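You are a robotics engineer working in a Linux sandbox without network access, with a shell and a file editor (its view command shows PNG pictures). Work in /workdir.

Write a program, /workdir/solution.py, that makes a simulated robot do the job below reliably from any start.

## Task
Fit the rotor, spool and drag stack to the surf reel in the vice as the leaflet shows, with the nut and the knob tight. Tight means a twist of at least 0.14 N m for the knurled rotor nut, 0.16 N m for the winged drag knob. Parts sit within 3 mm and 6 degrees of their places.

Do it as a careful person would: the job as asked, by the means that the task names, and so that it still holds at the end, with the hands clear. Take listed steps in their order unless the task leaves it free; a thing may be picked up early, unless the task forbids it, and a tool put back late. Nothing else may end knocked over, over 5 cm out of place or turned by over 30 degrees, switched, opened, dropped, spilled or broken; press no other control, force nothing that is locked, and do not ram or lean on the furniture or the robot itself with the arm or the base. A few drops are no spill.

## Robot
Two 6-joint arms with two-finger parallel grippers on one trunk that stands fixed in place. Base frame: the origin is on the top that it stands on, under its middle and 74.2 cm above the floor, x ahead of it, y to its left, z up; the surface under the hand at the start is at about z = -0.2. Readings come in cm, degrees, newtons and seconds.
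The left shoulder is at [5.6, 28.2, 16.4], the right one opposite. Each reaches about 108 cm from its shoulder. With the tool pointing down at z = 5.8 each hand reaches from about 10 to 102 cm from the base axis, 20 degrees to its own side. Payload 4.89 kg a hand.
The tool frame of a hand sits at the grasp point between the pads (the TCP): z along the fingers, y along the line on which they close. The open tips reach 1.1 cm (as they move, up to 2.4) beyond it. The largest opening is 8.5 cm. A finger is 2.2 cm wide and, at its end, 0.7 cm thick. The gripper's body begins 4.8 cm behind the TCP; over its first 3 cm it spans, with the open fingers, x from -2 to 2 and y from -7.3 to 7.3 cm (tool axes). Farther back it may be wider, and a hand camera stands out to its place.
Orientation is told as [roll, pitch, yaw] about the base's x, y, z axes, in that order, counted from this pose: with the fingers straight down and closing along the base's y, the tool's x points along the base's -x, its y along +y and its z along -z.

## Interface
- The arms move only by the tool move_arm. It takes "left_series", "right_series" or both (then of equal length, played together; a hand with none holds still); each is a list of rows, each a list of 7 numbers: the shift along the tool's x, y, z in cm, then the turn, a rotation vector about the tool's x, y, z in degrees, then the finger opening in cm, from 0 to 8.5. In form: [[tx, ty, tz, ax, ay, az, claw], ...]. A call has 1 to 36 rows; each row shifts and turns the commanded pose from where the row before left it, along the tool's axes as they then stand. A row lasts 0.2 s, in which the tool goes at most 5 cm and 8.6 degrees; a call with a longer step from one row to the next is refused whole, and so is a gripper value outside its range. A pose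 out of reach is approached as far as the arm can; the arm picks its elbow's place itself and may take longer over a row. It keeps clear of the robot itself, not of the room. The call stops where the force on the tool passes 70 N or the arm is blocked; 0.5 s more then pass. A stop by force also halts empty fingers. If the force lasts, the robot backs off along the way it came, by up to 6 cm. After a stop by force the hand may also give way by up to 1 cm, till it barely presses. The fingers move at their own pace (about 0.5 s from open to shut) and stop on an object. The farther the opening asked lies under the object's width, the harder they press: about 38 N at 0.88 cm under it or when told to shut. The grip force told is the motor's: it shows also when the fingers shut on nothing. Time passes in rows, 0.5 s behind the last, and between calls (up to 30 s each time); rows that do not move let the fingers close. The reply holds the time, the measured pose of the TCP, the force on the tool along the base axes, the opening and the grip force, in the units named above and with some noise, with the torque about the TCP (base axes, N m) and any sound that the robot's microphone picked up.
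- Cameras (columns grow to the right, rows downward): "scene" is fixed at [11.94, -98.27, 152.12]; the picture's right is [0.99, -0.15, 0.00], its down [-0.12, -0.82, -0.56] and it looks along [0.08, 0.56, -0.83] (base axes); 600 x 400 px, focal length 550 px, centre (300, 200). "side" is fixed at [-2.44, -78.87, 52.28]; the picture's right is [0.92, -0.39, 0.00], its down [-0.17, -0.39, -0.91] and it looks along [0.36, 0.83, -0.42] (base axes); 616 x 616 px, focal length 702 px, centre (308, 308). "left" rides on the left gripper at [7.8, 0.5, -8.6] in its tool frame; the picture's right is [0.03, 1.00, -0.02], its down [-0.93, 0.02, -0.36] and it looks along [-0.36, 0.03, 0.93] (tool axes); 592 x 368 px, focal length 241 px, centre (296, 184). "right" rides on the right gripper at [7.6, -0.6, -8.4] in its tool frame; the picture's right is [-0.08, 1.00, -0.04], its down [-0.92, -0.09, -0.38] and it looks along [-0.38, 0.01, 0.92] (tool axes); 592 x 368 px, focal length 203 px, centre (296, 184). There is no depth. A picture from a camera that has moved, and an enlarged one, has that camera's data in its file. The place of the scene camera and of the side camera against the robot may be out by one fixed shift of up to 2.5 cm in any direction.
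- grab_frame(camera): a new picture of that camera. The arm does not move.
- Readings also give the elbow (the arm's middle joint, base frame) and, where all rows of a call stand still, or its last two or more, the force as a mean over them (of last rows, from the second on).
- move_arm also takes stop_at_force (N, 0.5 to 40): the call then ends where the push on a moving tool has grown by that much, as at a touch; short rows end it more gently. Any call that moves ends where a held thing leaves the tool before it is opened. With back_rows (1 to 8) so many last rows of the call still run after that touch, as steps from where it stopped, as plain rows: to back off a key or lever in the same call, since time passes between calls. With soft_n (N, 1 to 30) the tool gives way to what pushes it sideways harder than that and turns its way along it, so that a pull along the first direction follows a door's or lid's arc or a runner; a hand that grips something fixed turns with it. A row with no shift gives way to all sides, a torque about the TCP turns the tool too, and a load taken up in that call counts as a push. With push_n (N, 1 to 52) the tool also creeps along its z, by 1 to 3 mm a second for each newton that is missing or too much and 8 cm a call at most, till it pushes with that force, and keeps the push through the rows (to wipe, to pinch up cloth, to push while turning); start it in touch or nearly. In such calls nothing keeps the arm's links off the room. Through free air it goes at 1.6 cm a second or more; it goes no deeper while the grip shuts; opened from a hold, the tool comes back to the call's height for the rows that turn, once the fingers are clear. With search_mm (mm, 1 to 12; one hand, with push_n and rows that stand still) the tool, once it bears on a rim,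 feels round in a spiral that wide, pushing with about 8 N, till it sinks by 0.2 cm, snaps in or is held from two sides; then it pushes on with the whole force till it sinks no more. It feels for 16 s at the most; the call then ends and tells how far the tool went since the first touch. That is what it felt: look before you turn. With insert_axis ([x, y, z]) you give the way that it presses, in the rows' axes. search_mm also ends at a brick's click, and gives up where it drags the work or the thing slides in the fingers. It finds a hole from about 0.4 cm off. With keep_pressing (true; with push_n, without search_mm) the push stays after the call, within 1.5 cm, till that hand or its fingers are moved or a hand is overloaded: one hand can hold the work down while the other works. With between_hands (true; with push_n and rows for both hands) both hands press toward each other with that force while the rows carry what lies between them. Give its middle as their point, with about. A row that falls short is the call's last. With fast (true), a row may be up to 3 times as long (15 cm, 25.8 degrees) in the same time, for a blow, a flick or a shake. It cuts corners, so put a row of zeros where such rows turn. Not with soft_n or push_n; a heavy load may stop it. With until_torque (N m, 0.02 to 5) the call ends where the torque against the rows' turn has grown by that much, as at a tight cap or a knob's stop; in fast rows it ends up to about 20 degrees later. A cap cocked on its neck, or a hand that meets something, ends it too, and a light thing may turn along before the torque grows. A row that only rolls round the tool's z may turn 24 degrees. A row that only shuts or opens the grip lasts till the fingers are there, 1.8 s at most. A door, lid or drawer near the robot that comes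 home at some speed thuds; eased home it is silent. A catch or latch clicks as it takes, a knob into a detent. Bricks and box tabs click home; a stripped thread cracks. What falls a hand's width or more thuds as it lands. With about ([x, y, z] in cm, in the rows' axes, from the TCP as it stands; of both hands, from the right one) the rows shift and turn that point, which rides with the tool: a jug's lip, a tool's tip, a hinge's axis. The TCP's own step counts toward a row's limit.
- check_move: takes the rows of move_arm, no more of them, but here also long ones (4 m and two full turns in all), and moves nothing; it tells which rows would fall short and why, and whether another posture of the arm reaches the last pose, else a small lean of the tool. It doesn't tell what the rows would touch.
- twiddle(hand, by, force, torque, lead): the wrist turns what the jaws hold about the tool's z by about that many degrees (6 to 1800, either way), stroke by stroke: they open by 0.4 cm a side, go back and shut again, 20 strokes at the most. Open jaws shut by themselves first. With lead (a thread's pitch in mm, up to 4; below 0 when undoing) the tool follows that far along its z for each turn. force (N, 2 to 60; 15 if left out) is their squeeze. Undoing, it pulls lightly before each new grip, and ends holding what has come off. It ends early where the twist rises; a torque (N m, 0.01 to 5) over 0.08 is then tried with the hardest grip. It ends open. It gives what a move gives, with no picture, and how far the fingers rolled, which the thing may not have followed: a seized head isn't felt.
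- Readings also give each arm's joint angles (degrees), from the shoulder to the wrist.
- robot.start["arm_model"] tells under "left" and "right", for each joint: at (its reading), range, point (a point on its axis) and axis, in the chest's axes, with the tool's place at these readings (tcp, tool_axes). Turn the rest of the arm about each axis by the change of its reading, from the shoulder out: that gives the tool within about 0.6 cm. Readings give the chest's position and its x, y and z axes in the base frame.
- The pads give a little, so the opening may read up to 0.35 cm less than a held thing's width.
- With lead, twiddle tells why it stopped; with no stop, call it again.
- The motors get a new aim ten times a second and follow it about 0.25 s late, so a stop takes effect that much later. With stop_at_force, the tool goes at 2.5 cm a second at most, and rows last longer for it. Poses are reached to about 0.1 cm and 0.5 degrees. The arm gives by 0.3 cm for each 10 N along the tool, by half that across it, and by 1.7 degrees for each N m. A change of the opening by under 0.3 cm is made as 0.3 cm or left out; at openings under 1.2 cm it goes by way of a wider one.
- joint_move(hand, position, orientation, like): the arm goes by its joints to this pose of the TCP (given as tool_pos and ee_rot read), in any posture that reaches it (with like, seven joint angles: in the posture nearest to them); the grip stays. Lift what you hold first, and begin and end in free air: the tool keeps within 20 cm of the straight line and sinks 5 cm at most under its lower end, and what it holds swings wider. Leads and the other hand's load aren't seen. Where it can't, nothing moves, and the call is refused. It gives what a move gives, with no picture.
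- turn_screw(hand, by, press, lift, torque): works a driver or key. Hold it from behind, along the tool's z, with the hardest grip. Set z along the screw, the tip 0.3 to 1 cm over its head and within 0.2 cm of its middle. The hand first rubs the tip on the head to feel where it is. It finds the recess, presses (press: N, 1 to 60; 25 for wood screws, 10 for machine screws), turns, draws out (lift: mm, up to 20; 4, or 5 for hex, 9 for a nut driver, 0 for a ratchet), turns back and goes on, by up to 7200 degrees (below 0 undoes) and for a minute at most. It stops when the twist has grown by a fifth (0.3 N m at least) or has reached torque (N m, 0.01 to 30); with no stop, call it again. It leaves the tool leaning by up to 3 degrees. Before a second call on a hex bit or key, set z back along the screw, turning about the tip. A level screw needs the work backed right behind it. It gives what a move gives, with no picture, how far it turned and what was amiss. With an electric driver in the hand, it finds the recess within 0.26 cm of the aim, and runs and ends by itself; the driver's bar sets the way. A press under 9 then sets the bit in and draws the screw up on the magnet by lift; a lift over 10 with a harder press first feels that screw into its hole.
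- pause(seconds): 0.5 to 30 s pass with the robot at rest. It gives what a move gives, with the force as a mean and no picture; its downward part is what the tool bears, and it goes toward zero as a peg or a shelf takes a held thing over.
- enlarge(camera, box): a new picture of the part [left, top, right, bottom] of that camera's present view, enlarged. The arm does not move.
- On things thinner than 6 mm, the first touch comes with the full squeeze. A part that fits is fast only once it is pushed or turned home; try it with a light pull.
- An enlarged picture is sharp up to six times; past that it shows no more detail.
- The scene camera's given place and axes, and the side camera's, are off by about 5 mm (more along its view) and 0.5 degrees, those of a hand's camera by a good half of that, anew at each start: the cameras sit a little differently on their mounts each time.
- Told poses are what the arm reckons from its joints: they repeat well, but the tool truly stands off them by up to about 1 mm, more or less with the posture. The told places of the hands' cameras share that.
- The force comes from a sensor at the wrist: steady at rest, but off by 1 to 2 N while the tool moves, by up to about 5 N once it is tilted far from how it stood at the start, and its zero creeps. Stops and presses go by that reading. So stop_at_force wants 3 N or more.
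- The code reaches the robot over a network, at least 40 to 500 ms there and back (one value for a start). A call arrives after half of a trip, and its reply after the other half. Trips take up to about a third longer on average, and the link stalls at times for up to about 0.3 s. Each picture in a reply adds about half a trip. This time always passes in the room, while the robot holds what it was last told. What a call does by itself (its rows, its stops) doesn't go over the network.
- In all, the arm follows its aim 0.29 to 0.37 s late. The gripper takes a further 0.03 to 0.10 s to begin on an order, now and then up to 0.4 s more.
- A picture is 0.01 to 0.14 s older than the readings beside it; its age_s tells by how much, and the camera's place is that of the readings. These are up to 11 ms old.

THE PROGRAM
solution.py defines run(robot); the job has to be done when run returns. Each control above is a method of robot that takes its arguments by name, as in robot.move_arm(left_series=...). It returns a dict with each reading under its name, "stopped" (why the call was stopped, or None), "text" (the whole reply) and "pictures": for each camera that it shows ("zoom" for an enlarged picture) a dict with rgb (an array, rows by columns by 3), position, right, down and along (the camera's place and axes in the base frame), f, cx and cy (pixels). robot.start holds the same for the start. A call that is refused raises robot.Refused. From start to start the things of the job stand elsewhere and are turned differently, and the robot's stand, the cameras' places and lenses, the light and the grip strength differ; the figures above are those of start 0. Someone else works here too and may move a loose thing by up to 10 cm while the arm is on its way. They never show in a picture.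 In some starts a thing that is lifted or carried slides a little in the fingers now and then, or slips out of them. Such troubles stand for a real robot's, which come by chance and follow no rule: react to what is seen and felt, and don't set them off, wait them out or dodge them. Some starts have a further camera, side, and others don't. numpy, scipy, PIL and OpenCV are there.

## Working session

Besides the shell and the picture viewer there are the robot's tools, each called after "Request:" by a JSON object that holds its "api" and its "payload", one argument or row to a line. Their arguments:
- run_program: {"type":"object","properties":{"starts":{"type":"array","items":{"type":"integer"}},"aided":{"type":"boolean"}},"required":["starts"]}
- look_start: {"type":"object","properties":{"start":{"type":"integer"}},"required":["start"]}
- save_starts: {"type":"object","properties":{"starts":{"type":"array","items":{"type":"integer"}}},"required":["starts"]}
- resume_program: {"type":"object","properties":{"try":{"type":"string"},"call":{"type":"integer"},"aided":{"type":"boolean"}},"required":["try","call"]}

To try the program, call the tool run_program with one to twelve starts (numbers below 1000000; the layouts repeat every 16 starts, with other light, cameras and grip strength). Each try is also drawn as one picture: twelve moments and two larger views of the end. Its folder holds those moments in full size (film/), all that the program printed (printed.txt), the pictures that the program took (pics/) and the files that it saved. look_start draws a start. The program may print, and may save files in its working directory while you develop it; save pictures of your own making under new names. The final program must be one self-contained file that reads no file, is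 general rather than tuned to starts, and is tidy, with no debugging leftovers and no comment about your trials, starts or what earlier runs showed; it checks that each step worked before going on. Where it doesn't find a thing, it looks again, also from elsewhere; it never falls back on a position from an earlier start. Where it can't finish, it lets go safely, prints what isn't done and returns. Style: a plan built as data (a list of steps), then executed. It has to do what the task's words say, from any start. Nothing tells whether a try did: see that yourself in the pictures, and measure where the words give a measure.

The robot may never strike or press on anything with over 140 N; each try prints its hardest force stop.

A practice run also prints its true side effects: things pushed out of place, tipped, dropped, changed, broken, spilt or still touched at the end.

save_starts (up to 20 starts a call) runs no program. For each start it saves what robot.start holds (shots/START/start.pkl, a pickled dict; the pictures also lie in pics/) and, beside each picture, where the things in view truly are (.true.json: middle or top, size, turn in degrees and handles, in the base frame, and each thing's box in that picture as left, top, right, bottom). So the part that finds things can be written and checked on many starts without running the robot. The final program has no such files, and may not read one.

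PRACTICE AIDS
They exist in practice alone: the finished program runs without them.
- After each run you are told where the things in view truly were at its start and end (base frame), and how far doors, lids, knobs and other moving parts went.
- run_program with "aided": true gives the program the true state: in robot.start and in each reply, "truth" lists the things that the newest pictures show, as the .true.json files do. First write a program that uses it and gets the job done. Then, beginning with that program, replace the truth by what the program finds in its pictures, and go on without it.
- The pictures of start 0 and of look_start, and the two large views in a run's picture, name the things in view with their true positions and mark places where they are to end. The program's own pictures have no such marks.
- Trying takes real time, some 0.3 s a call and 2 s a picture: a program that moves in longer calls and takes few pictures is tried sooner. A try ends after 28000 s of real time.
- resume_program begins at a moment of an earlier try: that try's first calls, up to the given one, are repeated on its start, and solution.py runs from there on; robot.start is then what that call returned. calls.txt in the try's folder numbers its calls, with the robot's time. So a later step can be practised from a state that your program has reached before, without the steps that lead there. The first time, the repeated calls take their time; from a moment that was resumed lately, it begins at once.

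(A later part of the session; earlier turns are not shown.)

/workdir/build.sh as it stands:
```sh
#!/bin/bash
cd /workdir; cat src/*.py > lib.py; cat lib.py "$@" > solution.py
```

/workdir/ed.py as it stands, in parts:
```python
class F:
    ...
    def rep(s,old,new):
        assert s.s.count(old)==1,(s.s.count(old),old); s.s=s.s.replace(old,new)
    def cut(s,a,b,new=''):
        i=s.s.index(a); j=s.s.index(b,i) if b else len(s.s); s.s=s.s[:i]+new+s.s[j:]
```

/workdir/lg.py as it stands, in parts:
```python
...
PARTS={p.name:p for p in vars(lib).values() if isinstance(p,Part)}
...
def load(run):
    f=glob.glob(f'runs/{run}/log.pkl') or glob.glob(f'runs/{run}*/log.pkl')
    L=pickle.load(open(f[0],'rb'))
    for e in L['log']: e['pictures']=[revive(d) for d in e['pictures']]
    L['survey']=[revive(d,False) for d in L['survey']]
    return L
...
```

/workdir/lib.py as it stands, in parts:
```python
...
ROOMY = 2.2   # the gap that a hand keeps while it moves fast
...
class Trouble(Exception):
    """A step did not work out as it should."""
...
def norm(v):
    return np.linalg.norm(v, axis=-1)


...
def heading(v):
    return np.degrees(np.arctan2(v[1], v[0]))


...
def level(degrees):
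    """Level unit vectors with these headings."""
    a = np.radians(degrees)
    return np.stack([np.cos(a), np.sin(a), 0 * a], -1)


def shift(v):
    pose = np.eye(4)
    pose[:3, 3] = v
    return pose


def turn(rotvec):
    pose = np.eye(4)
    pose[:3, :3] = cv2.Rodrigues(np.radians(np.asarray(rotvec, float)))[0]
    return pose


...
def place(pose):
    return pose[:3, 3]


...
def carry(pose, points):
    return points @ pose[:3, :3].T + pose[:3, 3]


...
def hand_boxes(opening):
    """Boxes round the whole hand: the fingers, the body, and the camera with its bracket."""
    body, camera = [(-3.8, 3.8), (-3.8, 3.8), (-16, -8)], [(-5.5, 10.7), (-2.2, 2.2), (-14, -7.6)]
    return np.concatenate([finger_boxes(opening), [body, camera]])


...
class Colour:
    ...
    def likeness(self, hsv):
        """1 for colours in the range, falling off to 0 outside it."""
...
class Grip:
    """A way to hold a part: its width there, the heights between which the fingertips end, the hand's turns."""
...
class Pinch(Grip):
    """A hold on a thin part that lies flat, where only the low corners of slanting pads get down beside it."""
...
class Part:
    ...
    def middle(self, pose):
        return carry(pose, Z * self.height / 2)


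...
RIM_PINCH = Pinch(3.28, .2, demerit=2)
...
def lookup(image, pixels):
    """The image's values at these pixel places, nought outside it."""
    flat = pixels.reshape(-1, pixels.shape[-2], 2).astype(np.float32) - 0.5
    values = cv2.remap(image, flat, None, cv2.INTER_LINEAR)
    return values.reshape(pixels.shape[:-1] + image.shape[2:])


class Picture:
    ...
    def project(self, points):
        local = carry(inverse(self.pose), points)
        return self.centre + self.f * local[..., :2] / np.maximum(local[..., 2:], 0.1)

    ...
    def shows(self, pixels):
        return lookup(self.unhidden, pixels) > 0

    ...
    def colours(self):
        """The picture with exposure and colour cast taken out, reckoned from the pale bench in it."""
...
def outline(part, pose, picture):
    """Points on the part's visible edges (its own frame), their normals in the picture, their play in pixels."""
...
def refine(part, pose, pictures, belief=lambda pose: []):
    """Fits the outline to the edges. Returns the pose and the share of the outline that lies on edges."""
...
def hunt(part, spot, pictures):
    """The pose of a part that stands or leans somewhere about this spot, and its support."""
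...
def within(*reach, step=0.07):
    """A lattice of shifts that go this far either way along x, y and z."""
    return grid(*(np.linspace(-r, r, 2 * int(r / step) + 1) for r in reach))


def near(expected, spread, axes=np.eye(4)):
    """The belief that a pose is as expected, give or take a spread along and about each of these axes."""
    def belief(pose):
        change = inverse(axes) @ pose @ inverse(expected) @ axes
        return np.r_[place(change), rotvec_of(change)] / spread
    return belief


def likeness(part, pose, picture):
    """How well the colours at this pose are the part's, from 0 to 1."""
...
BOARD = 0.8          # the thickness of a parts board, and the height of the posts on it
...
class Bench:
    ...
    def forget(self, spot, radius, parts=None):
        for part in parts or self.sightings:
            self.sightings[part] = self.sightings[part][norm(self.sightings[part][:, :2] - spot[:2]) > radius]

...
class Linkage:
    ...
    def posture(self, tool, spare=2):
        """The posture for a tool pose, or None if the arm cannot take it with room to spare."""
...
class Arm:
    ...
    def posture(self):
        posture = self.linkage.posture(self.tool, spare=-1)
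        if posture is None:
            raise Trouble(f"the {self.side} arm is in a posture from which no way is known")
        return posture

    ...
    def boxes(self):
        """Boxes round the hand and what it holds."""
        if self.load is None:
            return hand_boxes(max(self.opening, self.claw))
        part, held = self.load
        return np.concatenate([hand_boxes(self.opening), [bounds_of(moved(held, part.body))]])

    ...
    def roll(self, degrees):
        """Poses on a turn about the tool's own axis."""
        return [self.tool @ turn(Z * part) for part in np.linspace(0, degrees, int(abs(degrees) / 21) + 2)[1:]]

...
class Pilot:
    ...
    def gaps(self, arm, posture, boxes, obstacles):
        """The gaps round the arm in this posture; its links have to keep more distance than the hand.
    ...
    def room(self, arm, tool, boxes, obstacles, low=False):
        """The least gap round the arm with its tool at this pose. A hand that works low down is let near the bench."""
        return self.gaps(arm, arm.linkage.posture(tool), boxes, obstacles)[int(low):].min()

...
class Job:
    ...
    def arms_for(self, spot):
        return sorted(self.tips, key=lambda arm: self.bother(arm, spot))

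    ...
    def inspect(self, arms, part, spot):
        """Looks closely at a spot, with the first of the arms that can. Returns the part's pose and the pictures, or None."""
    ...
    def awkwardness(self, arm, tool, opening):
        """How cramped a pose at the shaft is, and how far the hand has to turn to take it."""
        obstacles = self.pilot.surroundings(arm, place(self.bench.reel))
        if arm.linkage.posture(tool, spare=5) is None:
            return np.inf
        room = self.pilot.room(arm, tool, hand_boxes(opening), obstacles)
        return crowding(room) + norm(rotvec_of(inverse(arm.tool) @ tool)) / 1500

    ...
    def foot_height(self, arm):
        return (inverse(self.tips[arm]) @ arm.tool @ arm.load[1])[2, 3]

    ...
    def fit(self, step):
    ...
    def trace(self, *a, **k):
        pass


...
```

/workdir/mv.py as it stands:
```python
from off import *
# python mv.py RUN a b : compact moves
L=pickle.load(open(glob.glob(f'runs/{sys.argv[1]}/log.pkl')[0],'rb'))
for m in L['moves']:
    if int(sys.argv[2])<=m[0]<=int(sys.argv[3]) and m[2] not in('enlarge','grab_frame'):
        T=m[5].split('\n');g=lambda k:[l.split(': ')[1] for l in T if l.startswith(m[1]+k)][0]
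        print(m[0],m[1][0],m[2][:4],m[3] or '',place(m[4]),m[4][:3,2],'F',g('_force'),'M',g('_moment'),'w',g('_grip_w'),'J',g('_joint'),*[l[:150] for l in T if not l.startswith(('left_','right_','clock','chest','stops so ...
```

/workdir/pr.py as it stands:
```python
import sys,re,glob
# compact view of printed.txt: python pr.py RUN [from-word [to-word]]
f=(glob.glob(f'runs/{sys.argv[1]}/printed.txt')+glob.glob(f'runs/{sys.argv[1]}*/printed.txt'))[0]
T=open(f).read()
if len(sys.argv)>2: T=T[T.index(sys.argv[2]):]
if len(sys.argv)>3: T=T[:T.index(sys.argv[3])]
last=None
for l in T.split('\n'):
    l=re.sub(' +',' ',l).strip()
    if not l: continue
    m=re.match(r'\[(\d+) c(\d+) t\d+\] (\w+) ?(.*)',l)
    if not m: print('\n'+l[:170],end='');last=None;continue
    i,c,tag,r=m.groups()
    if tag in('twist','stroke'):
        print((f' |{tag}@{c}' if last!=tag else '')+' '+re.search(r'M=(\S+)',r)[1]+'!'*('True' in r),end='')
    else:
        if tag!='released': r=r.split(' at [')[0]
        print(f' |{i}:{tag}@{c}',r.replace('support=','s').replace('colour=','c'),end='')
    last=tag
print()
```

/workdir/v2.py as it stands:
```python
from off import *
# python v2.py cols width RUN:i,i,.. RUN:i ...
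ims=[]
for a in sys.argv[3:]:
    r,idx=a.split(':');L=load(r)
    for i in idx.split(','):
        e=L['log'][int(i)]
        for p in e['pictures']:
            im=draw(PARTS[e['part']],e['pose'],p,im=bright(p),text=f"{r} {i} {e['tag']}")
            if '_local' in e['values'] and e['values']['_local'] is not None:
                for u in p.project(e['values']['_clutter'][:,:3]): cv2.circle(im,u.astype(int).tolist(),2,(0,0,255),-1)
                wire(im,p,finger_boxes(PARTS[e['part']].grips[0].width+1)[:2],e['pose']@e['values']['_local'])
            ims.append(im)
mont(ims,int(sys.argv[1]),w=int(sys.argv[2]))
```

```bash
cd /workdir; python pr.py 034_start100 "fit the pressure" "fit the winged" | cut -c1-900; python pr.py 034_start115 "fit the pinion" "fit the roller" | cut -c1-600;  python pr.py 034_start112 "fit the pinion" "fit the roller" | cut -c1-600; python pr.py 034_start120 "take stock" "fit the pinion" | cut -c1-600; python mv.py 034_start100 304 306 | cut -c1-330; python v2.py 4 390 034_start108:130 034_start117:79 
```

```text
fit the pressure plate. |141:inspect@592 s0.88 c0.84 foot=0.02 |142:grasp@592 cost=0.44 side=left tilt=10.0 kind=Grip |143:hover@598 s0.91 c0.76 d=[-0.03 0.01 -0.08] |144:gripped@600 w=0.99 F=[-1.8 1.2 3. ] g=34.8
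STOP 602 stopped in row 4 (left hand): the held thing left the tool; the comman [20.6 -0.13 10.4 ]
Looking again: a part slipped out of the fingers. |145:inspect@610 s0.54 c0.11 foot=-0.15 |146:inspect@614 s0.88 c0.86 foot=0.01 |147:grasp@614 cost=0.76 side=right tilt=10.0 kind=Grip |148:hover@620 s0.86 c0.79 d=[ 0.02 -0.03 -0.05] |149:gripped@622 w=0.99 F=[0.3 0.9 2. ] g=34.0 |150:held@628 s0.67 c0.35 d=[0.05 0.09 0. ] r=[-1.74 -2.02 0.19] |151:down@632 hit=True foot=0.03 F=[ 0.9 -0.9 -1. ]
STOP 633 stopped in row 2 (right hand): it sank and bears again, or is held fro [29.6 -5.5 19.67] |152:searched@633 foot=-0.24 F=[ 0.2 -1.3 -0.2] text=stopped in row 2 (right hand): it sank and bears again, or is held from two sides; the commanded pose is now the measured one |153:held@635 s0.73 c0.39 d=[-0. 0.03 0.01] r=[-0.7 -1.84 -0.18] |154:down@639 hit=True foot=-0.24 F=[ 0.6 0.3 -0.4]
STOP 640 stopped in row 2 (right hand): it sank and bears again, or is held fro [29.55 -5.59 19.67] |155:searched@640 foot=-0.24 F=[ 0.1 -0.8 -0.3] text=stopped in row 2 (right hand): it sank and bears again, or is held from two sides; the commanded pose is now the measured one |156:held@642 s0.75 c0.46 d=[-0.02 0.01 0.04] r=[ 1.19 0.15 -1.1 ] |157:down@646 hit=True foot=-0.27 F=[-0.3 -0.1 0.4]
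STOP 647 stopped in row 2 (right hand): it sank and bears again, or is held fro [29.53 -5.58 19.67] |158:searched@647 foot=-0.28 F=[-0.1 1. 0.2] text=stopped in row 2 (right hand): it sank and bears again, or is held from two sides; the commanded pose is now the measured one |159:pressed@653 excess=-0.05 F=[1.1 0. 1.2]
Done:

fit the pinion bearing. |10:inspect@81 s0.93 c0.99 foot=0.08 |11:grasp@81 cost=0.0 side=right tilt=0.0 kind=Grip |12:hover@87 s0.38 c0.0 d=[ 0.01 -0.02 0. ] |13:gripped@89 w=0.0 F=[ 0. -0.1 0.1] g=31.3
Trying again: the fingers did not shut squarely on the roller clutch. |14:inspect@98 s0.19 c0.0 foot=0.85 |15:inspect@105 s0.94 c0.99 foot=0.12 |16:grasp@105 cost=0.0 side=right tilt=0.0 kind=Grip |17:hover@111 s0.99 c0.95 d=[-0.01 -0.07 -0.02] |18:gripped@113 w=2.76 F=[-0.2 -0.4 -0.1] g=44.0 |19:held@118 s0.94 c0.93 d=[ 0.07 -0.05 0.02] r=[0.32 0.94 0.12] |20:down@122 hit=False foot=-0.79 F=[ 0.3 -0.3 -0.7] |21:down@123 foot=-7.04 F=[-0.4 -0.4 -0.2] |22:pressed@128 excess=-0.06 F=[ 0.3 -0.1 9.1]
Done:

fit the pinion bearing. |10:inspect@80 s0.95 c0.99 foot=0.05 |11:grasp@80 cost=1.94 side=left tilt=40.0 kind=Grip |12:hover@86 s0.62 c0.0 d=[ 0. -0.01 0.01]
Trying again: the fingers met something beside the roller clutch. |13:inspect@95 s0.72 c0.66 foot=1.28 |14:grasp@95 cost=5.97 side=left tilt=40.0 kind=Dab |15:hover@101 s0.17 c0.0 d=[-0. 0.01 0. ] |16:dragged@105 way=[-2. -3.46 0. ] went=[-2.09 -3.45 -2.45] F=[0.7 0.7 0.2] |17:inspect@113 s0.66 c0.7 foot=0.89 |18:grasp@113 cost=5.09 side=left tilt=40.0 kind=Dab |19:hover@119 s0.11 c0.0 d=[-0.01 -0.07 -0.02] |20:dragged@123 way=[-0. -4. 0.] went=[ 0.08 -4.02 -1.74] F=[ 2.1 -0.3 0.1] |21:inspect@131 s0.63 c0.67 foot=1.25 |22:inspect@135 s0.9 c0.99 foot=0.12 |23:grasp@135 cost=3.11 side=left tilt
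Done:

take stock of the parts. |2:inspect@56 s0.99 c0.99 foot=0.64 |3:grasp@56 cost=1.32 side=right tilt=0.0 kind=Grip |4:hover@62 s0.98 c0.98 d=[-0.03 -0.01 0.07]
Trying again: the fingers met something beside the pinion bearing. |5:inspect@71 s1.0 c0.99 foot=0.68 |6:inspect@76 s0.95 c0.99 foot=0.74 |7:grasp@76 cost=1.27 side=left tilt=30.0 kind=Grip |8:hover@82 s1.0 c0.97 d=[-0.06 -0.04 -0.03] |9:gripped@84 w=2.15 F=[-0.4 -1.7 0.1] g=30.8 |10:held@89 s0.97 c0.99 d=[-0.07 -0. -0. ] r=[ 0.06 0.38 -0. ] |11:down@93 hit=False foot=-0.84 F=[-1.9 -1.1 0. ] |12:down@94 foot=-4.26 F=[-1.8 -1. -0.7] |13:seated@97 s0.86 c0.79
Done:
304 r move  [25.84 -5.84 15.16] [ 0.    0.01 -1.  ] F [0.2, 0.2, -0.2] M [0.01, -0.1, 0.01] w 0.91 J [42.2, -7.2, 0.0, 126.7, 120.0, 89.9, 123.5]
305 r move {'stop_at_force': 12} [26.82 -2.76 15.17] [-0.01 -0.01 -1.  ] F [-4.8, -2.1, 0.8] M [-0.01, -0.17, -0.03] w 0.91 J [44.5, -2.0, 0.0, 121.7, 119.2, 90.1, 175.6] right hand out of reach, approached as far as the arm can: row 18 (row 18: joint 6 at its end (1 is at the shoulder); short by 0.3 cm and 3.0 degrees)
306 r move  [26.81 -2.75 15.16] [-0.   -0.01 -1.  ] F [0.1, -1.0, -0.4] M [0.14, 0.02, 0.01] w 1.86 J [44.7, -2.0, 0.0, 121.7, 119.3, 90.3, 175.7]
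```

View /workdir/m.png

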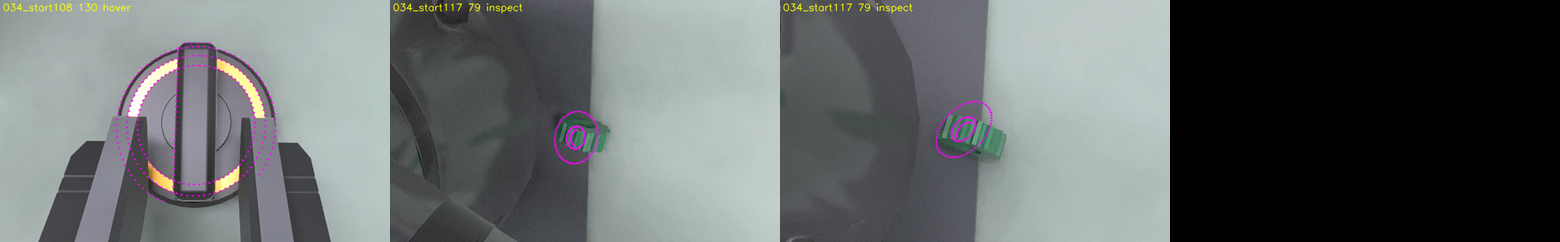

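```bash
cd /workdir && sed -n 1,128p src/c_vision.py; python st.py 034 2>&1 | head -70
```

```text
# ---------------------------------------------------------------- pictures

BENCH_COLOUR = np.array([135, 150, 146])
COARSE = 2   # by how much a picture is shrunk for a wide search


def lookup(image, pixels):
    """The image's values at these pixel places, nought outside it."""
    flat = pixels.reshape(-1, pixels.shape[-2], 2).astype(np.float32) - 0.5
    values = cv2.remap(image, flat, None, cv2.INTER_LINEAR)
    return values.reshape(pixels.shape[:-1] + image.shape[2:])


class Picture:
    """A picture from a hand's camera, placed with that camera's present calibration."""

    def __init__(self, raw, camera, tool, opening):
        self.camera, self.tool, self.opening = camera, tool, opening
        self.rgb = np.asarray(raw["rgb"], np.uint8)
        self.size = np.array(self.rgb.shape[1::-1])
        self.f, self.centre = raw["f"], np.array([raw["cx"], raw["cy"]])
        self.told = frame(raw["right"], raw["down"], raw["along"], raw["position"])

    @property
    def pose(self):
        return self.told @ self.camera.correction

    def project(self, points):
        local = carry(inverse(self.pose), points)
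        return self.centre + self.f * local[..., :2] / np.maximum(local[..., 2:], 0.1)

    def rays(self, pixels):
        local = np.concatenate([(pixels - self.centre) / self.f, np.ones_like(pixels[..., :1])], -1)
        return unit(local @ self.pose[:3, :3].T)

    def shows(self, pixels):
        return lookup(self.unhidden, pixels) > 0

    def mask(self, shape, point):
        """Marks as hidden what this shape covers in front of the point."""
        depths = carry(inverse(self.pose), shape[:, :3])[:, 2]
        ahead = (depths > shape[:, 3] + 3) & (depths < carry(inverse(self.pose), point)[2] - 1.5)
        for pixel, radius in zip(self.project(shape[ahead, :3]), self.f * (shape[ahead, 3] + 0.1) / depths[ahead]):
            cv2.circle(self.unhidden, pixel.astype(int).tolist(), int(radius), 0, -1)

    @cached_property
    def unhidden(self):
        """0 where the hand's own fingers or other known things hide the view, else 1."""
        mask = np.ones(self.rgb.shape[:2], np.uint8)
        for corners in self.project(carry(self.tool, corners_of(finger_boxes(self.opening)))):
            cv2.fillConvexPoly(mask, cv2.convexHull(corners.astype(np.int32)), 0)
        return mask

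    @cached_property
    def colours(self):
        """The picture with exposure and colour cast taken out, reckoned from the pale bench in it."""
        sample = cv2.blur(self.rgb, (7, 7))[::4, ::4].reshape(-1, 3) + 1.0
        bright = sample[sample.min(1) > 0.45 * np.percentile(sample.min(1), 95)]
        green = np.log(bright[:, 1] / bright[:, 0])
        low, high = np.percentile(green, [65, 90])
        bench = np.median(bright[(green >= low) & (green <= high)], axis=0)
        return (self.rgb * (BENCH_COLOUR / bench)).astype(np.float32)

    @cached_property
    def hsv(self):
        return cv2.cvtColor(cv2.GaussianBlur(self.colours, (0, 0), 0.7), cv2.COLOR_RGB2HSV)

    @cached_property
    def edges(self):
        return 2.5 * cv2.GaussianBlur(edge_field(self.colours, 0.03), (0, 0), 1.0)

    @cached_property
    def coarse_edges(self):
        small = cv2.resize(self.colours, None, fx=1 / COARSE, fy=1 / COARSE, interpolation=cv2.INTER_AREA)
        shown = cv2.resize(self.unhidden, small.shape[1::-1])[..., None]
        return cv2.GaussianBlur(edge_field(small, 0.03) * shown, (0, 0), 1.2)

    def from_above(self, image, chart, height):
        """An image of this picture's size, redrawn on the chart as if all of it lay at this height."""
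        corners = np.array([[0, 0], [1, 0], [0, 1]])
        origin, right, down = carry(inverse(self.pose), np.c_[chart.places(corners), np.full(3, height)])
        lens = np.array([[self.f, 0, self.centre[0] - 0.5], [0, self.f, self.centre[1] - 0.5], [0, 0, 1]])
        warp = lens @ np.c_[down - origin, right - origin, origin]
        return cv2.warpPerspective(image, warp, chart.shape[::-1], flags=cv2.INTER_LINEAR | cv2.WARP_INVERSE_MAP)

    def levelled(self, target, reach):
        """The ground round the target as a camera in the same place would show it looking straight down."""
        chart, eye = Chart(target - reach, target + reach, 0.1), place(self.pose)
        cy, cx = (eye[:2] - chart.low) / chart.cell + 0.5
        raw = dict(rgb=self.from_above(self.rgb, chart, target[2]), f=(eye[2] - target[2]) / chart.cell, cx=cx, cy=cy,
                   right=Y, down=X, along=-Z, position=eye)
        return Picture(raw, Camera(), self.tool, self.opening)


class Chart:
    """A raster over a level rectangle; its first index runs along x, its second along y."""

    def __init__(self, low, high, cell):
        self.low, self.cell = np.array(low[:2], float), cell
        self.shape = tuple(int(n) for n in (np.array(high[:2]) - self.low) / cell)

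    def places(self, indices):
        return self.low + self.cell * np.asarray(indices)


def is_bare(colours):
    """Where the colours are those of the bare bench, lit or shaded."""
    red, green, blue = np.moveaxis(np.log((colours + 1) / BENCH_COLOUR), -1, 0)
    return (np.abs(green - red - 0.02) < 0.065) & (np.abs(green - blue) < 0.07) & (np.abs(green + 0.15) < 0.55)


def edge_field(colours, faint):
    """Thin edges of a picture as (cos, sin) of twice their normal's angle, up to 1 long."""
    smooth = cv2.GaussianBlur(np.log(colours + 20), (0, 0), 1.0)
    gx, gy = cv2.Sobel(smooth, -1, 1, 0) / 8, cv2.Sobel(smooth, -1, 0, 1) / 8
    double = np.dstack([(gx * gx - gy * gy).sum(2), (2 * gx * gy).sum(2)])
    strength = np.sqrt(norm(double))
    normal = np.arctan2(double[..., 1], double[..., 0]) / 2
    step = np.dstack([np.cos(normal), np.sin(normal)])
    pixels = grid(*map(np.arange, strength.shape))[..., ::-1] + 0.5
    ridge = (strength >= lookup(strength, pixels + step)) & (strength > lookup(strength, pixels - step))
    weight = ridge * strength ** 2 / (strength ** 2 + faint ** 2)
    return (unit(double) * weight[..., None]).astype(np.float32)


# ---------------------------------------------------------------- fitting a part's edges

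def outline(part, pose, picture):
inspect support bearin:.95..1 clutch:.63...96 hood:.88...96 rotor:.8...9 nut:.9..1 wheel:.76..1 spool:.75...95 carbon:.48...96 steel:.48..1 bronze:.95..1 plate:.82..1 knob:.75...9
inspect colour bearin:.98...99 clutch:.66...99 hood:.84...99 rotor:.61...99 nut:.98...98 wheel:.58...99 spool:.99...99 carbon:.22...99 steel:.93...99 bronze:.8...99 plate:.91...99 knob:.56...86
hover support bearin:.98..1 clutch:.11..1 hood:.86...95 rotor:.76...87 nut:.89..1 wheel:.79..1 spool:.77...94 carbon:.92...99 steel:.84...95 bronze:.86..1 plate:.91...98 knob:.5...92
hover colour bearin:.96...99 clutch:...99 hood:.54...99 rotor:.62...99 nut:.98...98 wheel:...99 spool:.95...99 carbon:.99...99 steel:.99...99 bronze:.99...99 plate:.97...99 knob:...87
gripped w bearin:2.15..2.21 clutch:..2.79 hood:3.75..3.8 rotor:.87...92 nut:2.15..2.21 wheel:2.12..2.21 spool:5.85..5.89 carbon:.15..3.29 steel:.15..3.28 bronze:.15..3.29 plate:3.23..3.29 knob:.99..4.16
held support bearin:.97..1 clutch:.78..1 hood:.81...97 rotor:.56...89 nut:.87...98 wheel:.94...99 spool:.67...95 carbon:.81...95 steel:.8...94 bronze:.88...92 plate:.87...94 knob:.67...95
held colour bearin:.41...99 clutch:.55...99 hood:.36...99 rotor:.8...99 nut:.35...97 wheel:.93...99 spool:.62...99 carbon:.99...99 steel:.96...99 bronze:.64...99 plate:.99...99 knob:.35...84
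seated support bearin:.78...93 carbon:.61...9 steel:.67...88 bronze:.69...88
seated colour bearin:.56...79 carbon:.8...96 steel:.8...98 bronze:.54...99
pressed excess clutch:-.09...12 hood:-.03...17 rotor:-.09...1 nut:-.07...01 nutT:-.06...04 wheel:-.49...03 spool:-.07...02 plate:-.14..-.04 knob:-.06..0 knobT:-.02...03
slid support rotor:.8...88
slid colour rotor:.8...99
aligned support rotor:.7...8 nutT:.63...76
aligned error rotor:-.92..1.07 nutT:-1.01..101.04
turned w nutT:.91...91
inspect-FALSE support knob:.54...54 steel:.18...74 nut:.65...8 clutch:.19...19 wheel:.62...62
inspect-FALSE colour knob:.11...15 steel:.39...99 nut:.29...36 clutch:..0 wheel:..0
hover-FALSE support nut:.13...13 clutch:.38...62
hover-FALSE colour nut:..0 clutch:..0
seated-FALSE support wheel:.47...58
seated-FALSE colour wheel:..0
```

```bash
cd /workdir && cat > t36.py <<'E'
from off import *
# support of true and displaced poses under a grain-adaptive crest threshold
import lib
K=[0]
def sup(part,pose,picture,k,floor=.006):
    points, normals, play = outline(part, pose, picture);reach=2
    pixels = picture.project(carry(pose, points))
    steps = np.arange(-16, 16.1, 0.5)
    lines = pixels[:, None] + normals[:, None] * steps[:, None]
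    profiles = lookup(picture.colours, np.clip(lines, 1, picture.size - 1))
    slope = norm(ndimage.gaussian_filter1d(profiles, 2.0, axis=1, order=1))
    contrast = slope / (profiles.mean(2) + 20)
    crest = (slope >= np.roll(slope, 1, 1)) & (slope > np.roll(slope, -1, 1)) & (contrast > max(floor,k*picture.g))
    merit = crest * np.sqrt(contrast) * np.exp(-0.5 * (steps / (reach * play[:, None])) ** 2)
    index = merit[:, 1:-1].argmax(1) + 1
    shown = picture.shows(pixels)
    found = (merit[np.arange(len(points)), index] > 1e-3) & shown
    return np.sum(found&(np.abs(steps[index])/play<1.5))/max(shown.sum(),len(points)/3)
def grain(p):
    c=p.colours
    return np.median(norm(ndimage.gaussian_filter1d(c[::4],1.0,axis=1,order=1))/2/(c[::4].mean(2)+20))
rng=np.random.default_rng(0)
for r in (100,102,106,107,108,111,112,115,117,120,126,98):
    L=load(f'034_start{r}');R={}
    for e in L['log']:
        if e['tag'] in('inspect','hover','held','seated') and e['truth'] and norm(place(e['pose'])[:2]-e['truth'][0]['centre'][:2])<1 and e['values']['support']>.6 and e['truth'][0]['tilt']<40:
            for p in e['pictures']:
                p.g=grain(p);part=PARTS[e['part']];off=shift(level(rng.uniform(0,360))*.9)@e['pose']
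                R.setdefault(round(p.camera.correction[0,3],3),[]).append([p.g*1000]+[sup(part,q,p,k) for k in(0,2,3,4) for q in(e['pose'],off)])
    for v in R.values():
        v=np.array(v);print(r,len(v),f'g {np.median(v[:,0]):.1f} {v[:,0].max():.1f} |',' | '.join(f'{np.percentile(v[:,i],5):.2f} {np.median(v[:,i]):.2f} / {np.median(v[:,i+1]):.2f}' for i in(1,3,5,7)))
E
python t36.py
```

```text
100 31 g 5.8 10.2 | 0.82 0.92 / 0.62 | 0.70 0.92 / 0.41 | 0.70 0.91 / 0.25 | 0.69 0.89 / 0.19
100 33 g 4.6 8.5 | 0.70 0.90 / 0.47 | 0.67 0.89 / 0.36 | 0.64 0.88 / 0.23 | 0.61 0.88 / 0.18
102 62 g 6.2 9.5 | 0.79 0.90 / 0.59 | 0.70 0.90 / 0.35 | 0.70 0.89 / 0.23 | 0.70 0.88 / 0.17
102 2 g 3.9 4.0 | 0.88 0.89 / 0.32 | 0.88 0.89 / 0.25 | 0.87 0.88 / 0.18 | 0.86 0.87 / 0.15
106 40 g 2.3 4.4 | 0.77 0.91 / 0.25 | 0.77 0.91 / 0.25 | 0.77 0.91 / 0.21 | 0.77 0.90 / 0.15
106 5 g 2.5 3.1 | 0.38 0.76 / 0.17 | 0.38 0.76 / 0.17 | 0.35 0.76 / 0.13 | 0.34 0.76 / 0.11
107 38 g 2.6 4.5 | 0.70 0.89 / 0.31 | 0.69 0.89 / 0.29 | 0.67 0.88 / 0.22 | 0.66 0.88 / 0.15
107 25 g 3.8 5.4 | 0.79 0.89 / 0.37 | 0.78 0.89 / 0.31 | 0.76 0.89 / 0.19 | 0.75 0.89 / 0.15
108 56 g 2.6 4.8 | 0.73 0.90 / 0.30 | 0.72 0.90 / 0.29 | 0.69 0.90 / 0.22 | 0.69 0.90 / 0.18
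108 22 g 2.3 4.4 | 0.65 0.86 / 0.29 | 0.65 0.86 / 0.28 | 0.65 0.86 / 0.25 | 0.63 0.85 / 0.21
111 28 g 5.1 8.1 | 0.81 0.92 / 0.58 | 0.73 0.92 / 0.39 | 0.72 0.91 / 0.26 | 0.68 0.91 / 0.18
111 34 g 7.0 11.1 | 0.81 0.89 / 0.61 | 0.74 0.88 / 0.32 | 0.72 0.87 / 0.20 | 0.71 0.85 / 0.14
112 61 g 4.2 6.8 | 0.57 0.89 / 0.47 | 0.57 0.88 / 0.35 | 0.56 0.87 / 0.25 | 0.56 0.87 / 0.18
112 13 g 4.5 7.7 | 0.79 0.90 / 0.46 | 0.79 0.90 / 0.32 | 0.78 0.90 / 0.21 | 0.78 0.86 / 0.14
115 49 g 2.2 4.5 | 0.69 0.92 / 0.28 | 0.69 0.92 / 0.28 | 0.69 0.92 / 0.22 | 0.69 0.92 / 0.15
115 19 g 4.0 7.1 | 0.81 0.93 / 0.47 | 0.80 0.93 / 0.38 | 0.79 0.93 / 0.24 | 0.78 0.92 / 0.20
117 25 g 4.1 7.5 | 0.81 0.94 / 0.44 | 0.80 0.94 / 0.34 | 0.79 0.94 / 0.25 | 0.79 0.93 / 0.19
120 36 g 4.3 7.8 | 0.74 0.89 / 0.41 | 0.71 0.88 / 0.29 | 0.66 0.88 / 0.18 | 0.64 0.88 / 0.13
120 34 g 2.6 4.2 | 0.67 0.93 / 0.29 | 0.67 0.93 / 0.28 | 0.67 0.93 / 0.24 | 0.67 0.93 / 0.18
126 44 g 3.4 5.8 | 0.74 0.93 / 0.38 | 0.72 0.91 / 0.33 | 0.72 0.91 / 0.24 | 0.71 0.91 / 0.16
126 25 g 7.2 10.4 | 0.80 0.89 / 0.57 | 0.79 0.88 / 0.32 | 0.76 0.87 / 0.19 | 0.74 0.86 / 0.15
98 46 g 3.9 7.2 | 0.69 0.90 / 0.40 | 0.65 0.90 / 0.33 | 0.64 0.90 / 0.22 | 0.63 0.89 / 0.15
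98 17 g 4.2 7.3 | 0.77 0.90 / 0.44 | 0.77 0.90 / 0.32 | 0.76 0.88 / 0.21 | 0.75 0.87 / 0.15
```

```bash
cd /workdir && grep -E "hover support=0\.[0-6]|hover support=[0-9.]* colour=0\.[0-4]" runs/034_*/printed.txt runs/023_*/printed.txt runs/030*/printed.txt | tr -s ' ' | sed 's/runs.//;s/.printed.txt//' | cut -c1-200; python pr.py 034_start111 "fit the pressure" "fit the winged" | cut -c1-900;python pr.py 034_start126 "fit the pressure" "fit the winged" | cut -c1-900; python v2.py 4 390 034_start112:13,17,21,22
```

```text
034_start107: [65 c315 t594] hover support=0.79 colour=0.0 d=[-0.01 0.01 0.01] at [ 7.78 -1.75 -0.78] tilt 0.0 yaw 0.0 TRUE [7.8, -1.8] -0.8 tilt 0 yaw -102.0
034_start108: [38 c177 t349] hover support=0.13 colour=0.0 d=[-0.04 0.07 -0.01] at [23.72 16.57 0.55] tilt 0.3 yaw -3.3 TRUE [26.4, 18.1] 0.6 tilt 0 yaw 40.0
034_start112: [12 c86 t161] hover support=0.62 colour=0.0 d=[ 0. -0.01 0.01] at [33.25 -3.62 -0.39] tilt 0.2 yaw 0.8 TRUE [30.5, -5.0] -0.4 tilt 0 yaw -153.0
034_start112: [15 c101 t198] hover support=0.17 colour=0.0 d=[-0. 0.01 0. ] at [31.11 -4.15 0.84] tilt 0.0 yaw 86.1 TRUE [30.8, -4.6] -0.4 tilt 0 yaw -153.0
034_start112: [19 c119 t240] hover support=0.11 colour=0.0 d=[-0.01 -0.07 -0.02] at [30.83 -4.62 0.43] tilt 8.7 yaw -21.8 TRUE [30.8, -4.6] -0.4 tilt 0 yaw -153.0
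034_start115: [12 c87 t142] hover support=0.38 colour=0.0 d=[ 0.01 -0.02 0. ] at [ 40.37 -38.93 -0.85] tilt 0.2 yaw 1.1 TRUE [49.1, -36.0] -0.9 tilt 0 yaw 3.0
034_start126: [134 c534 t956] hover support=0.5 colour=0.0 d=[ 0. -0. -0.01] at [23.61 2.15 -0.44] tilt 0.3 yaw -9.6 TRUE [23.6, 2.2] -0.4 tilt 0 yaw 171.0
023_start46: [155 c709 t1493] hover support=0.44 colour=0.0 d=[ 0. -0.02 0.03] at [27. 2.86 -0.79] tilt 0.6 yaw 96.4 TRUE [26.9, 2.8] -0.8 tilt 0 yaw 95.0
030_start46: [2 c11 t1083] hover support=0.41 colour=0.0 d=[-0.05 0.05 -0.01] at [23.71 2.21 -0.92] tilt 0.4 yaw -9.4 TRUE [23.6, 2.2] -0.8 tilt 0 yaw 171.0
030_start46: [6 c32 t1158] hover support=0.86 colour=0.0 d=[-0.04 -0.01 0.04] at [23.77 2.03 -0.89] tilt 0.2 yaw 169.6 TRUE [23.7, 2.1] -0.8 tilt 0 yaw 171.0

fit the pressure plate. |128:inspect@523 s0.88 c0.61 foot=-0.05 |129:grasp@523 cost=0.73 side=left tilt=30.0 kind=Grip |130:hover@529 s0.9 c0.77 d=[-0.01 -0.02 0.02] |131:gripped@531 w=0.99 F=[ 2.5 -1.7 10.6] g=33.5 |132:held@536 s0.81 c0.48 d=[ 0.04 0.05 -0.02] r=[-1. 0.04 -0.12] |133:down@540 hit=True foot=-0.6 F=[1.1 0.7 1.6] |134:pressed@545 excess=-0.01 F=[-0.5 0. 2. ]
Done:

fit the pressure plate. |131:inspect@523 s0.88 c0.78 foot=-0.04 |132:inspect@528 s0.88 c0.78 foot=-0.0 |133:grasp@528 cost=5.6 side=right tilt=58.0 kind=Dab |134:hover@534 s0.5 c0.0 d=[ 0. -0. -0.01] |135:dragged@538 way=[-3.46 -2. 0. ] went=[-3.44 -2.01 -0.31] F=[1.9 3.7 4.3] |136:inspect@547 s0.9 c0.84 foot=-0.02 |137:inspect@552 s0.87 c0.86 foot=-0.04 |138:grasp@552 cost=1.98 side=left tilt=30.0 kind=Grip |139:hover@558 s0.92 c0.87 d=[ 0.01 -0.01 0.04] |140:gripped@560 w=4.12 F=[-1.5 -0.2 2.4] g=40.3 |141:held@565 s0.89 c0.84 d=[ 0.07 0.02 -0.01] r=[-0.24 0.03 -0.08] |142:down@569 hit=True foot=-0.47 F=[-2.1 0.6 1.3] |143:pressed@574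 excess=-0.06 F=[ 0.4 -0.5 0.3]
Done:
```

View /workdir/m.png

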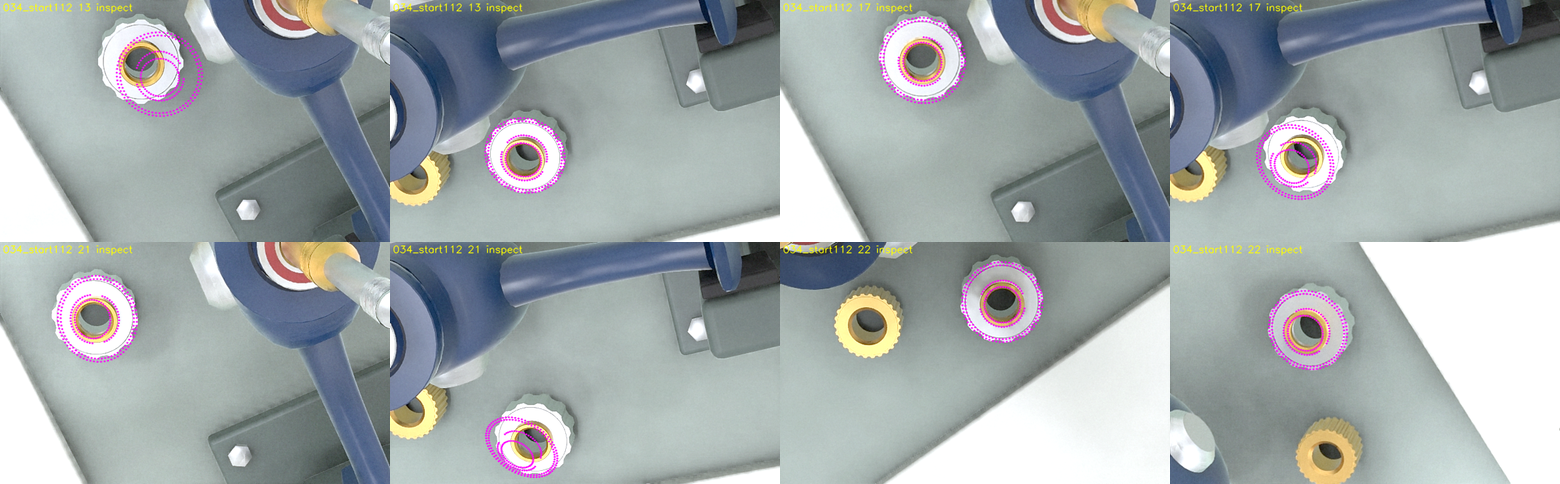

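```bash
cd /workdir && cat ed.py | head -20; python - <<'E'
from ed import F
with F('c') as f:
    f.rep('''    @cached_property
    def hsv(self):''','''    @cached_property
    def grain(self):
        """The contrast that noise alone makes from one pixel to the next."""
        rows = self.colours[::4]
        return np.median(norm(ndimage.gaussian_filter1d(rows, 1.0, axis=1, order=1)) / (rows.mean(2) + 20))

    @cached_property
    def hsv(self):''')
    f.rep('''    crest = (slope >= np.roll(slope, 1, 1)) & (slope > np.roll(slope, -1, 1)) & (contrast > 0.006)
''','''    crest = (slope >= np.roll(slope, 1, 1)) & (slope > np.roll(slope, -1, 1)) & (contrast > max(0.006, 1.7 * picture.grain))
''')
    f.rep('''def hunt(part, spot, pictures):
    """The pose of a part that stands or leans somewhere about this spot, and its support."""
    shifts = within(1.2, 1.2, 1.1, step=0.08)
''','''def hunt(part, spot, reach, pictures):
    """The pose of a part that stands or leans within reach of this spot, and its support."""
    shifts = within(reach, reach, 1.1, step=0.08)
''')
with F('b2') as f:
    f.rep('''    demerit: float = 0.0

    def tool(self, yaw, tilt, floor):
        """The tool's pose in the part's frame, or None if the fingertips cannot get low enough above this floor."""
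        ahead = np.clip(tilt / 40, -0.5, 0.5)
        height = max(self.low, floor + (1.1''','''    demerit: float = 0.0
    floor: float = -0.52   # how low the corners of slanting pads may come

    def tool(self, yaw, tilt, floor):
        """The tool's pose in the part's frame, or None if the fingertips cannot get low enough above this floor."""
        ahead = np.clip(tilt / 40, -0.5, 0.5)
        height = max(self.low, max(floor, self.floor) + (1.1''')
    f.rep("(Grip(3.28, -.25, .05), RIM_PINCH))","RIM_GRIPS)")
    f.rep("RIM_PINCH = Pinch(3.28, .2, demerit=2)","RIM_GRIPS = Grip(3.28, -.36, -.2), Pinch(3.28, .2, demerit=2)")
    f.rep("(Grip(3.28, -.2, .05), RIM_PINCH))","RIM_GRIPS)")
    f.rep("(x, 0), .4 * x * x) for","(x, 0), .4 * x * x, floor=1.2) for")
    f.rep("(90, 270), demerit=.4)","(90, 270), demerit=.4, floor=1.1)")
with F('f') as f:
    f.rep('''        ends = [(end, self.gaps(arm, end, boxes, obstacles) - 0.3) for end in (start, goal)]
''','''        ends = [(end, np.maximum(self.gaps(arm, end, boxes, obstacles), least) - 0.3)
                for end, least in ((start, -np.inf), (goal, 0))]
''')
    f.rep('''        gaps = [self.gaps(arm, arm.linkage.posture(pose), arm.boxes(), obstacles) for pose in poses]
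        return poses[np.argmin(np.sum(np.minimum(np.subtract(gaps, ROOMY), 0) ** 2, axis=1))]
''','''        gaps = np.array([self.gaps(arm, arm.linkage.posture(pose), arm.boxes(), obstacles) for pose in poses])
        return poses[np.argmin(np.sum(np.minimum(gaps - ROOMY, 0) ** 2 - 50 * np.minimum(gaps, 0), axis=1))]
''')
with F('g') as f:
    f.cut('''        pose, support = hunt(part, spot, pictures)''','''        self.trace("inspect"''','''        fits = [hunt(part, spot, reach, pictures) for reach in (1.2, 3.2)]
        fits = [(pose, support, np.mean([likeness(part, pose, picture) for picture in pictures])) for pose, support in fits]
        pose, support, colour = max(fits, key=lambda fit: fit[1] ** 2 * fit[2])
''')
    f.rep('''turn(Z * heading(pose[:3, 0]))
        return pose, pictures''','''turn(Z * heading(pose[:3, 0]))
            pose[2, 3] = min(pose[2, 3], self.bench.height + 2 * BOARD)
        return pose, pictures''')
    f.cut('''            if found := self.inspect(self.arms_for(spot), part, spot):''','''        raise Trouble(f"the {part.name} is nowhere''','''            self.bench.forget(spot, 1.6, [part])
            found = self.inspect(self.arms_for(spot), part, spot)
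            if found and norm(aside := (place(found[0]) - spot) * [1, 1, 0]) > 1.2:
                found = self.inspect(self.arms_for(spot), part, spot + aside)
            if found:
                return found
''')
    f.rep('''            room = min(self.pilot.room(arm, tool, swept, obstacles, low=True), lowest[4:].min())
''','''            room = min(self.pilot.room(arm, tool, swept, obstacles, low=True), lowest[4:].min(),
                       self.pilot.room(arm, stations[0], hand_boxes(grasp.opening), obstacles, low=True))
''')
    f.rep("max(self.bench.reel[2, 3] + 4 - arm.tool[2, 3], 1)","max(self.bench.reel[2, 3] + 6.5 - arm.tool[2, 3], 1)")
    f.rep("if self.foot_height(arm) < -0.25:","if self.foot_height(arm) < -0.2:")
    f.rep("sum(self.awkwardness(arm, end @ hold, 2) for end in (turns[0], seat)))","sum(self.awkwardness(arm, stop @ hold, 2) for stop in [*turns[::8], seat]))")
E
./build.sh x_trace.py; grep -n "hunt(" *.py | grep -v "^lib\|^solution" | cut -c1-60; cat > t37.py <<'E'
from off import *
# hover check stats with present code
import collections
R=collections.defaultdict(list)
for r in sorted(glob.glob('runs/034_*')+glob.glob('runs/023_*')+glob.glob('runs/030_*')):
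    L=load(r[5:])
    for i,e in enumerate(L['log']):
        if e['tag']=='hover':
            part=PARTS[e['part']];g=L['log'][i-1];pose=g['pose'];p=e['pictures'][0]
            now,s=refine(part, pose, [p], near(pose, [0.04] * 3 + [0.5] * 3, pose));c=likeness(part,now,p)
            sh=p.shows(p.project(carry(pose,outline(part,pose,p)[0]))).mean()
            true=bool(e['truth']) and norm(part.middle(pose)[:2]-e['truth'][0]['centre'][:2])<1.2
            if s<.7 or c<.4 or not true: print(r[5:],i,part.name,g['values'].get('kind'),true,f'{s:.2f} {c:.2f} {sh:.2f}')
E
python t37.py
```

```text
class F:
    def __init__(s,n): import glob; s.n=(glob.glob(f'src/{n}*')+[n])[0]; s.s=open(s.n).read()
    def __enter__(s): return s
    def __exit__(s,*a):
        if a[0] is None: open(s.n,'w').write(s.s)
    def rep(s,old,new):
        assert s.s.count(old)==1,(s.s.count(old),old); s.s=s.s.replace(old,new)
    def cut(s,a,b,new=''):
        i=s.s.index(a); j=s.s.index(b,i) if b else len(s.s); s.s=s.s[:i]+new+s.s[j:]
t19.py:9:        pose,sup=hunt(part,np.r_[place(e['pose'])[:
t30.py:8:        pose,s=hunt(part,np.r_[place(e['pose'])[:2]
t33.py:12:    pose,sup=hunt(part,np.r_[place(e['pose'])[:2]+
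023_start38 12 roller clutch None True 0.67 0.99 1.00
023_start38 82 surf reel spool None True 0.67 0.99 1.00
023_start46 155 winged drag knob None True 0.45 0.00 0.20
023_start57 72 surf reel spool None True 0.65 0.99 1.00
023_start61 90 steel drag disc None True 0.66 0.99 1.00
030_start46 2 winged drag knob Dab True 0.41 0.00 0.21
030_start46 6 winged drag knob Dab True 0.76 0.00 0.34
034_start107 65 click wheel Grip True 0.32 0.00 0.95
034_start108 38 knurled rotor nut Grip False 0.08 0.01 1.00
034_start112 12 roller clutch Grip False 0.05 0.00 1.00
034_start112 15 roller clutch Dab True 0.01 0.00 0.06
034_start112 19 roller clutch Dab True 0.11 0.00 0.09
034_start115 12 roller clutch Grip False 0.01 0.00 1.00
034_start126 134 winged drag knob Dab True 0.41 0.00 0.17
```

```bash
cd /workdir && python v2.py 3 420 034_start107:63,65; python - <<'E'
from off import *
R=[]
for r in sorted(glob.glob('runs/034_*')):
    L=load(r[5:])
    for i,e in enumerate(L['log']):
        for p in e['pictures']:
            g=np.log(p.colours.mean((0,1))/p.rgb.mean((0,1)));R.append((g[0]-g[1],g[2]-g[1],g[1],int(r[14:]),i))
R=np.array(R);print(np.percentile(R[:,:3],[0,.3,1,5,50,95,99,99.7,100],axis=0));print(R[np.argsort(-np.abs(R[:,0]))[:8]])
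E
```

```text
[[-0.22 -0.07 -0.39]
 [-0.21 -0.03 -0.33]
 [-0.21  0.01 -0.26]
 [-0.16  0.04 -0.11]
 [-0.04  0.11  0.2 ]
 [ 0.07  0.22  0.56]
 [ 0.09  0.25  0.71]
 [ 0.09  0.26  0.76]
 [ 0.09  0.26  0.82]]
[[ -0.22   0.03   0.15 100.   115.  ]
 [ -0.22   0.02  -0.14 100.   114.  ]
 [ -0.22   0.02  -0.14 100.   113.  ]
 [ -0.22   0.03  -0.03 100.   117.  ]
 [ -0.22   0.03  -0.03 100.   118.  ]
 [ -0.21   0.04   0.14 100.   119.  ]
 [ -0.21   0.03   0.01 100.   136.  ]
 [ -0.21   0.02  -0.05 100.   113.  ]]
```

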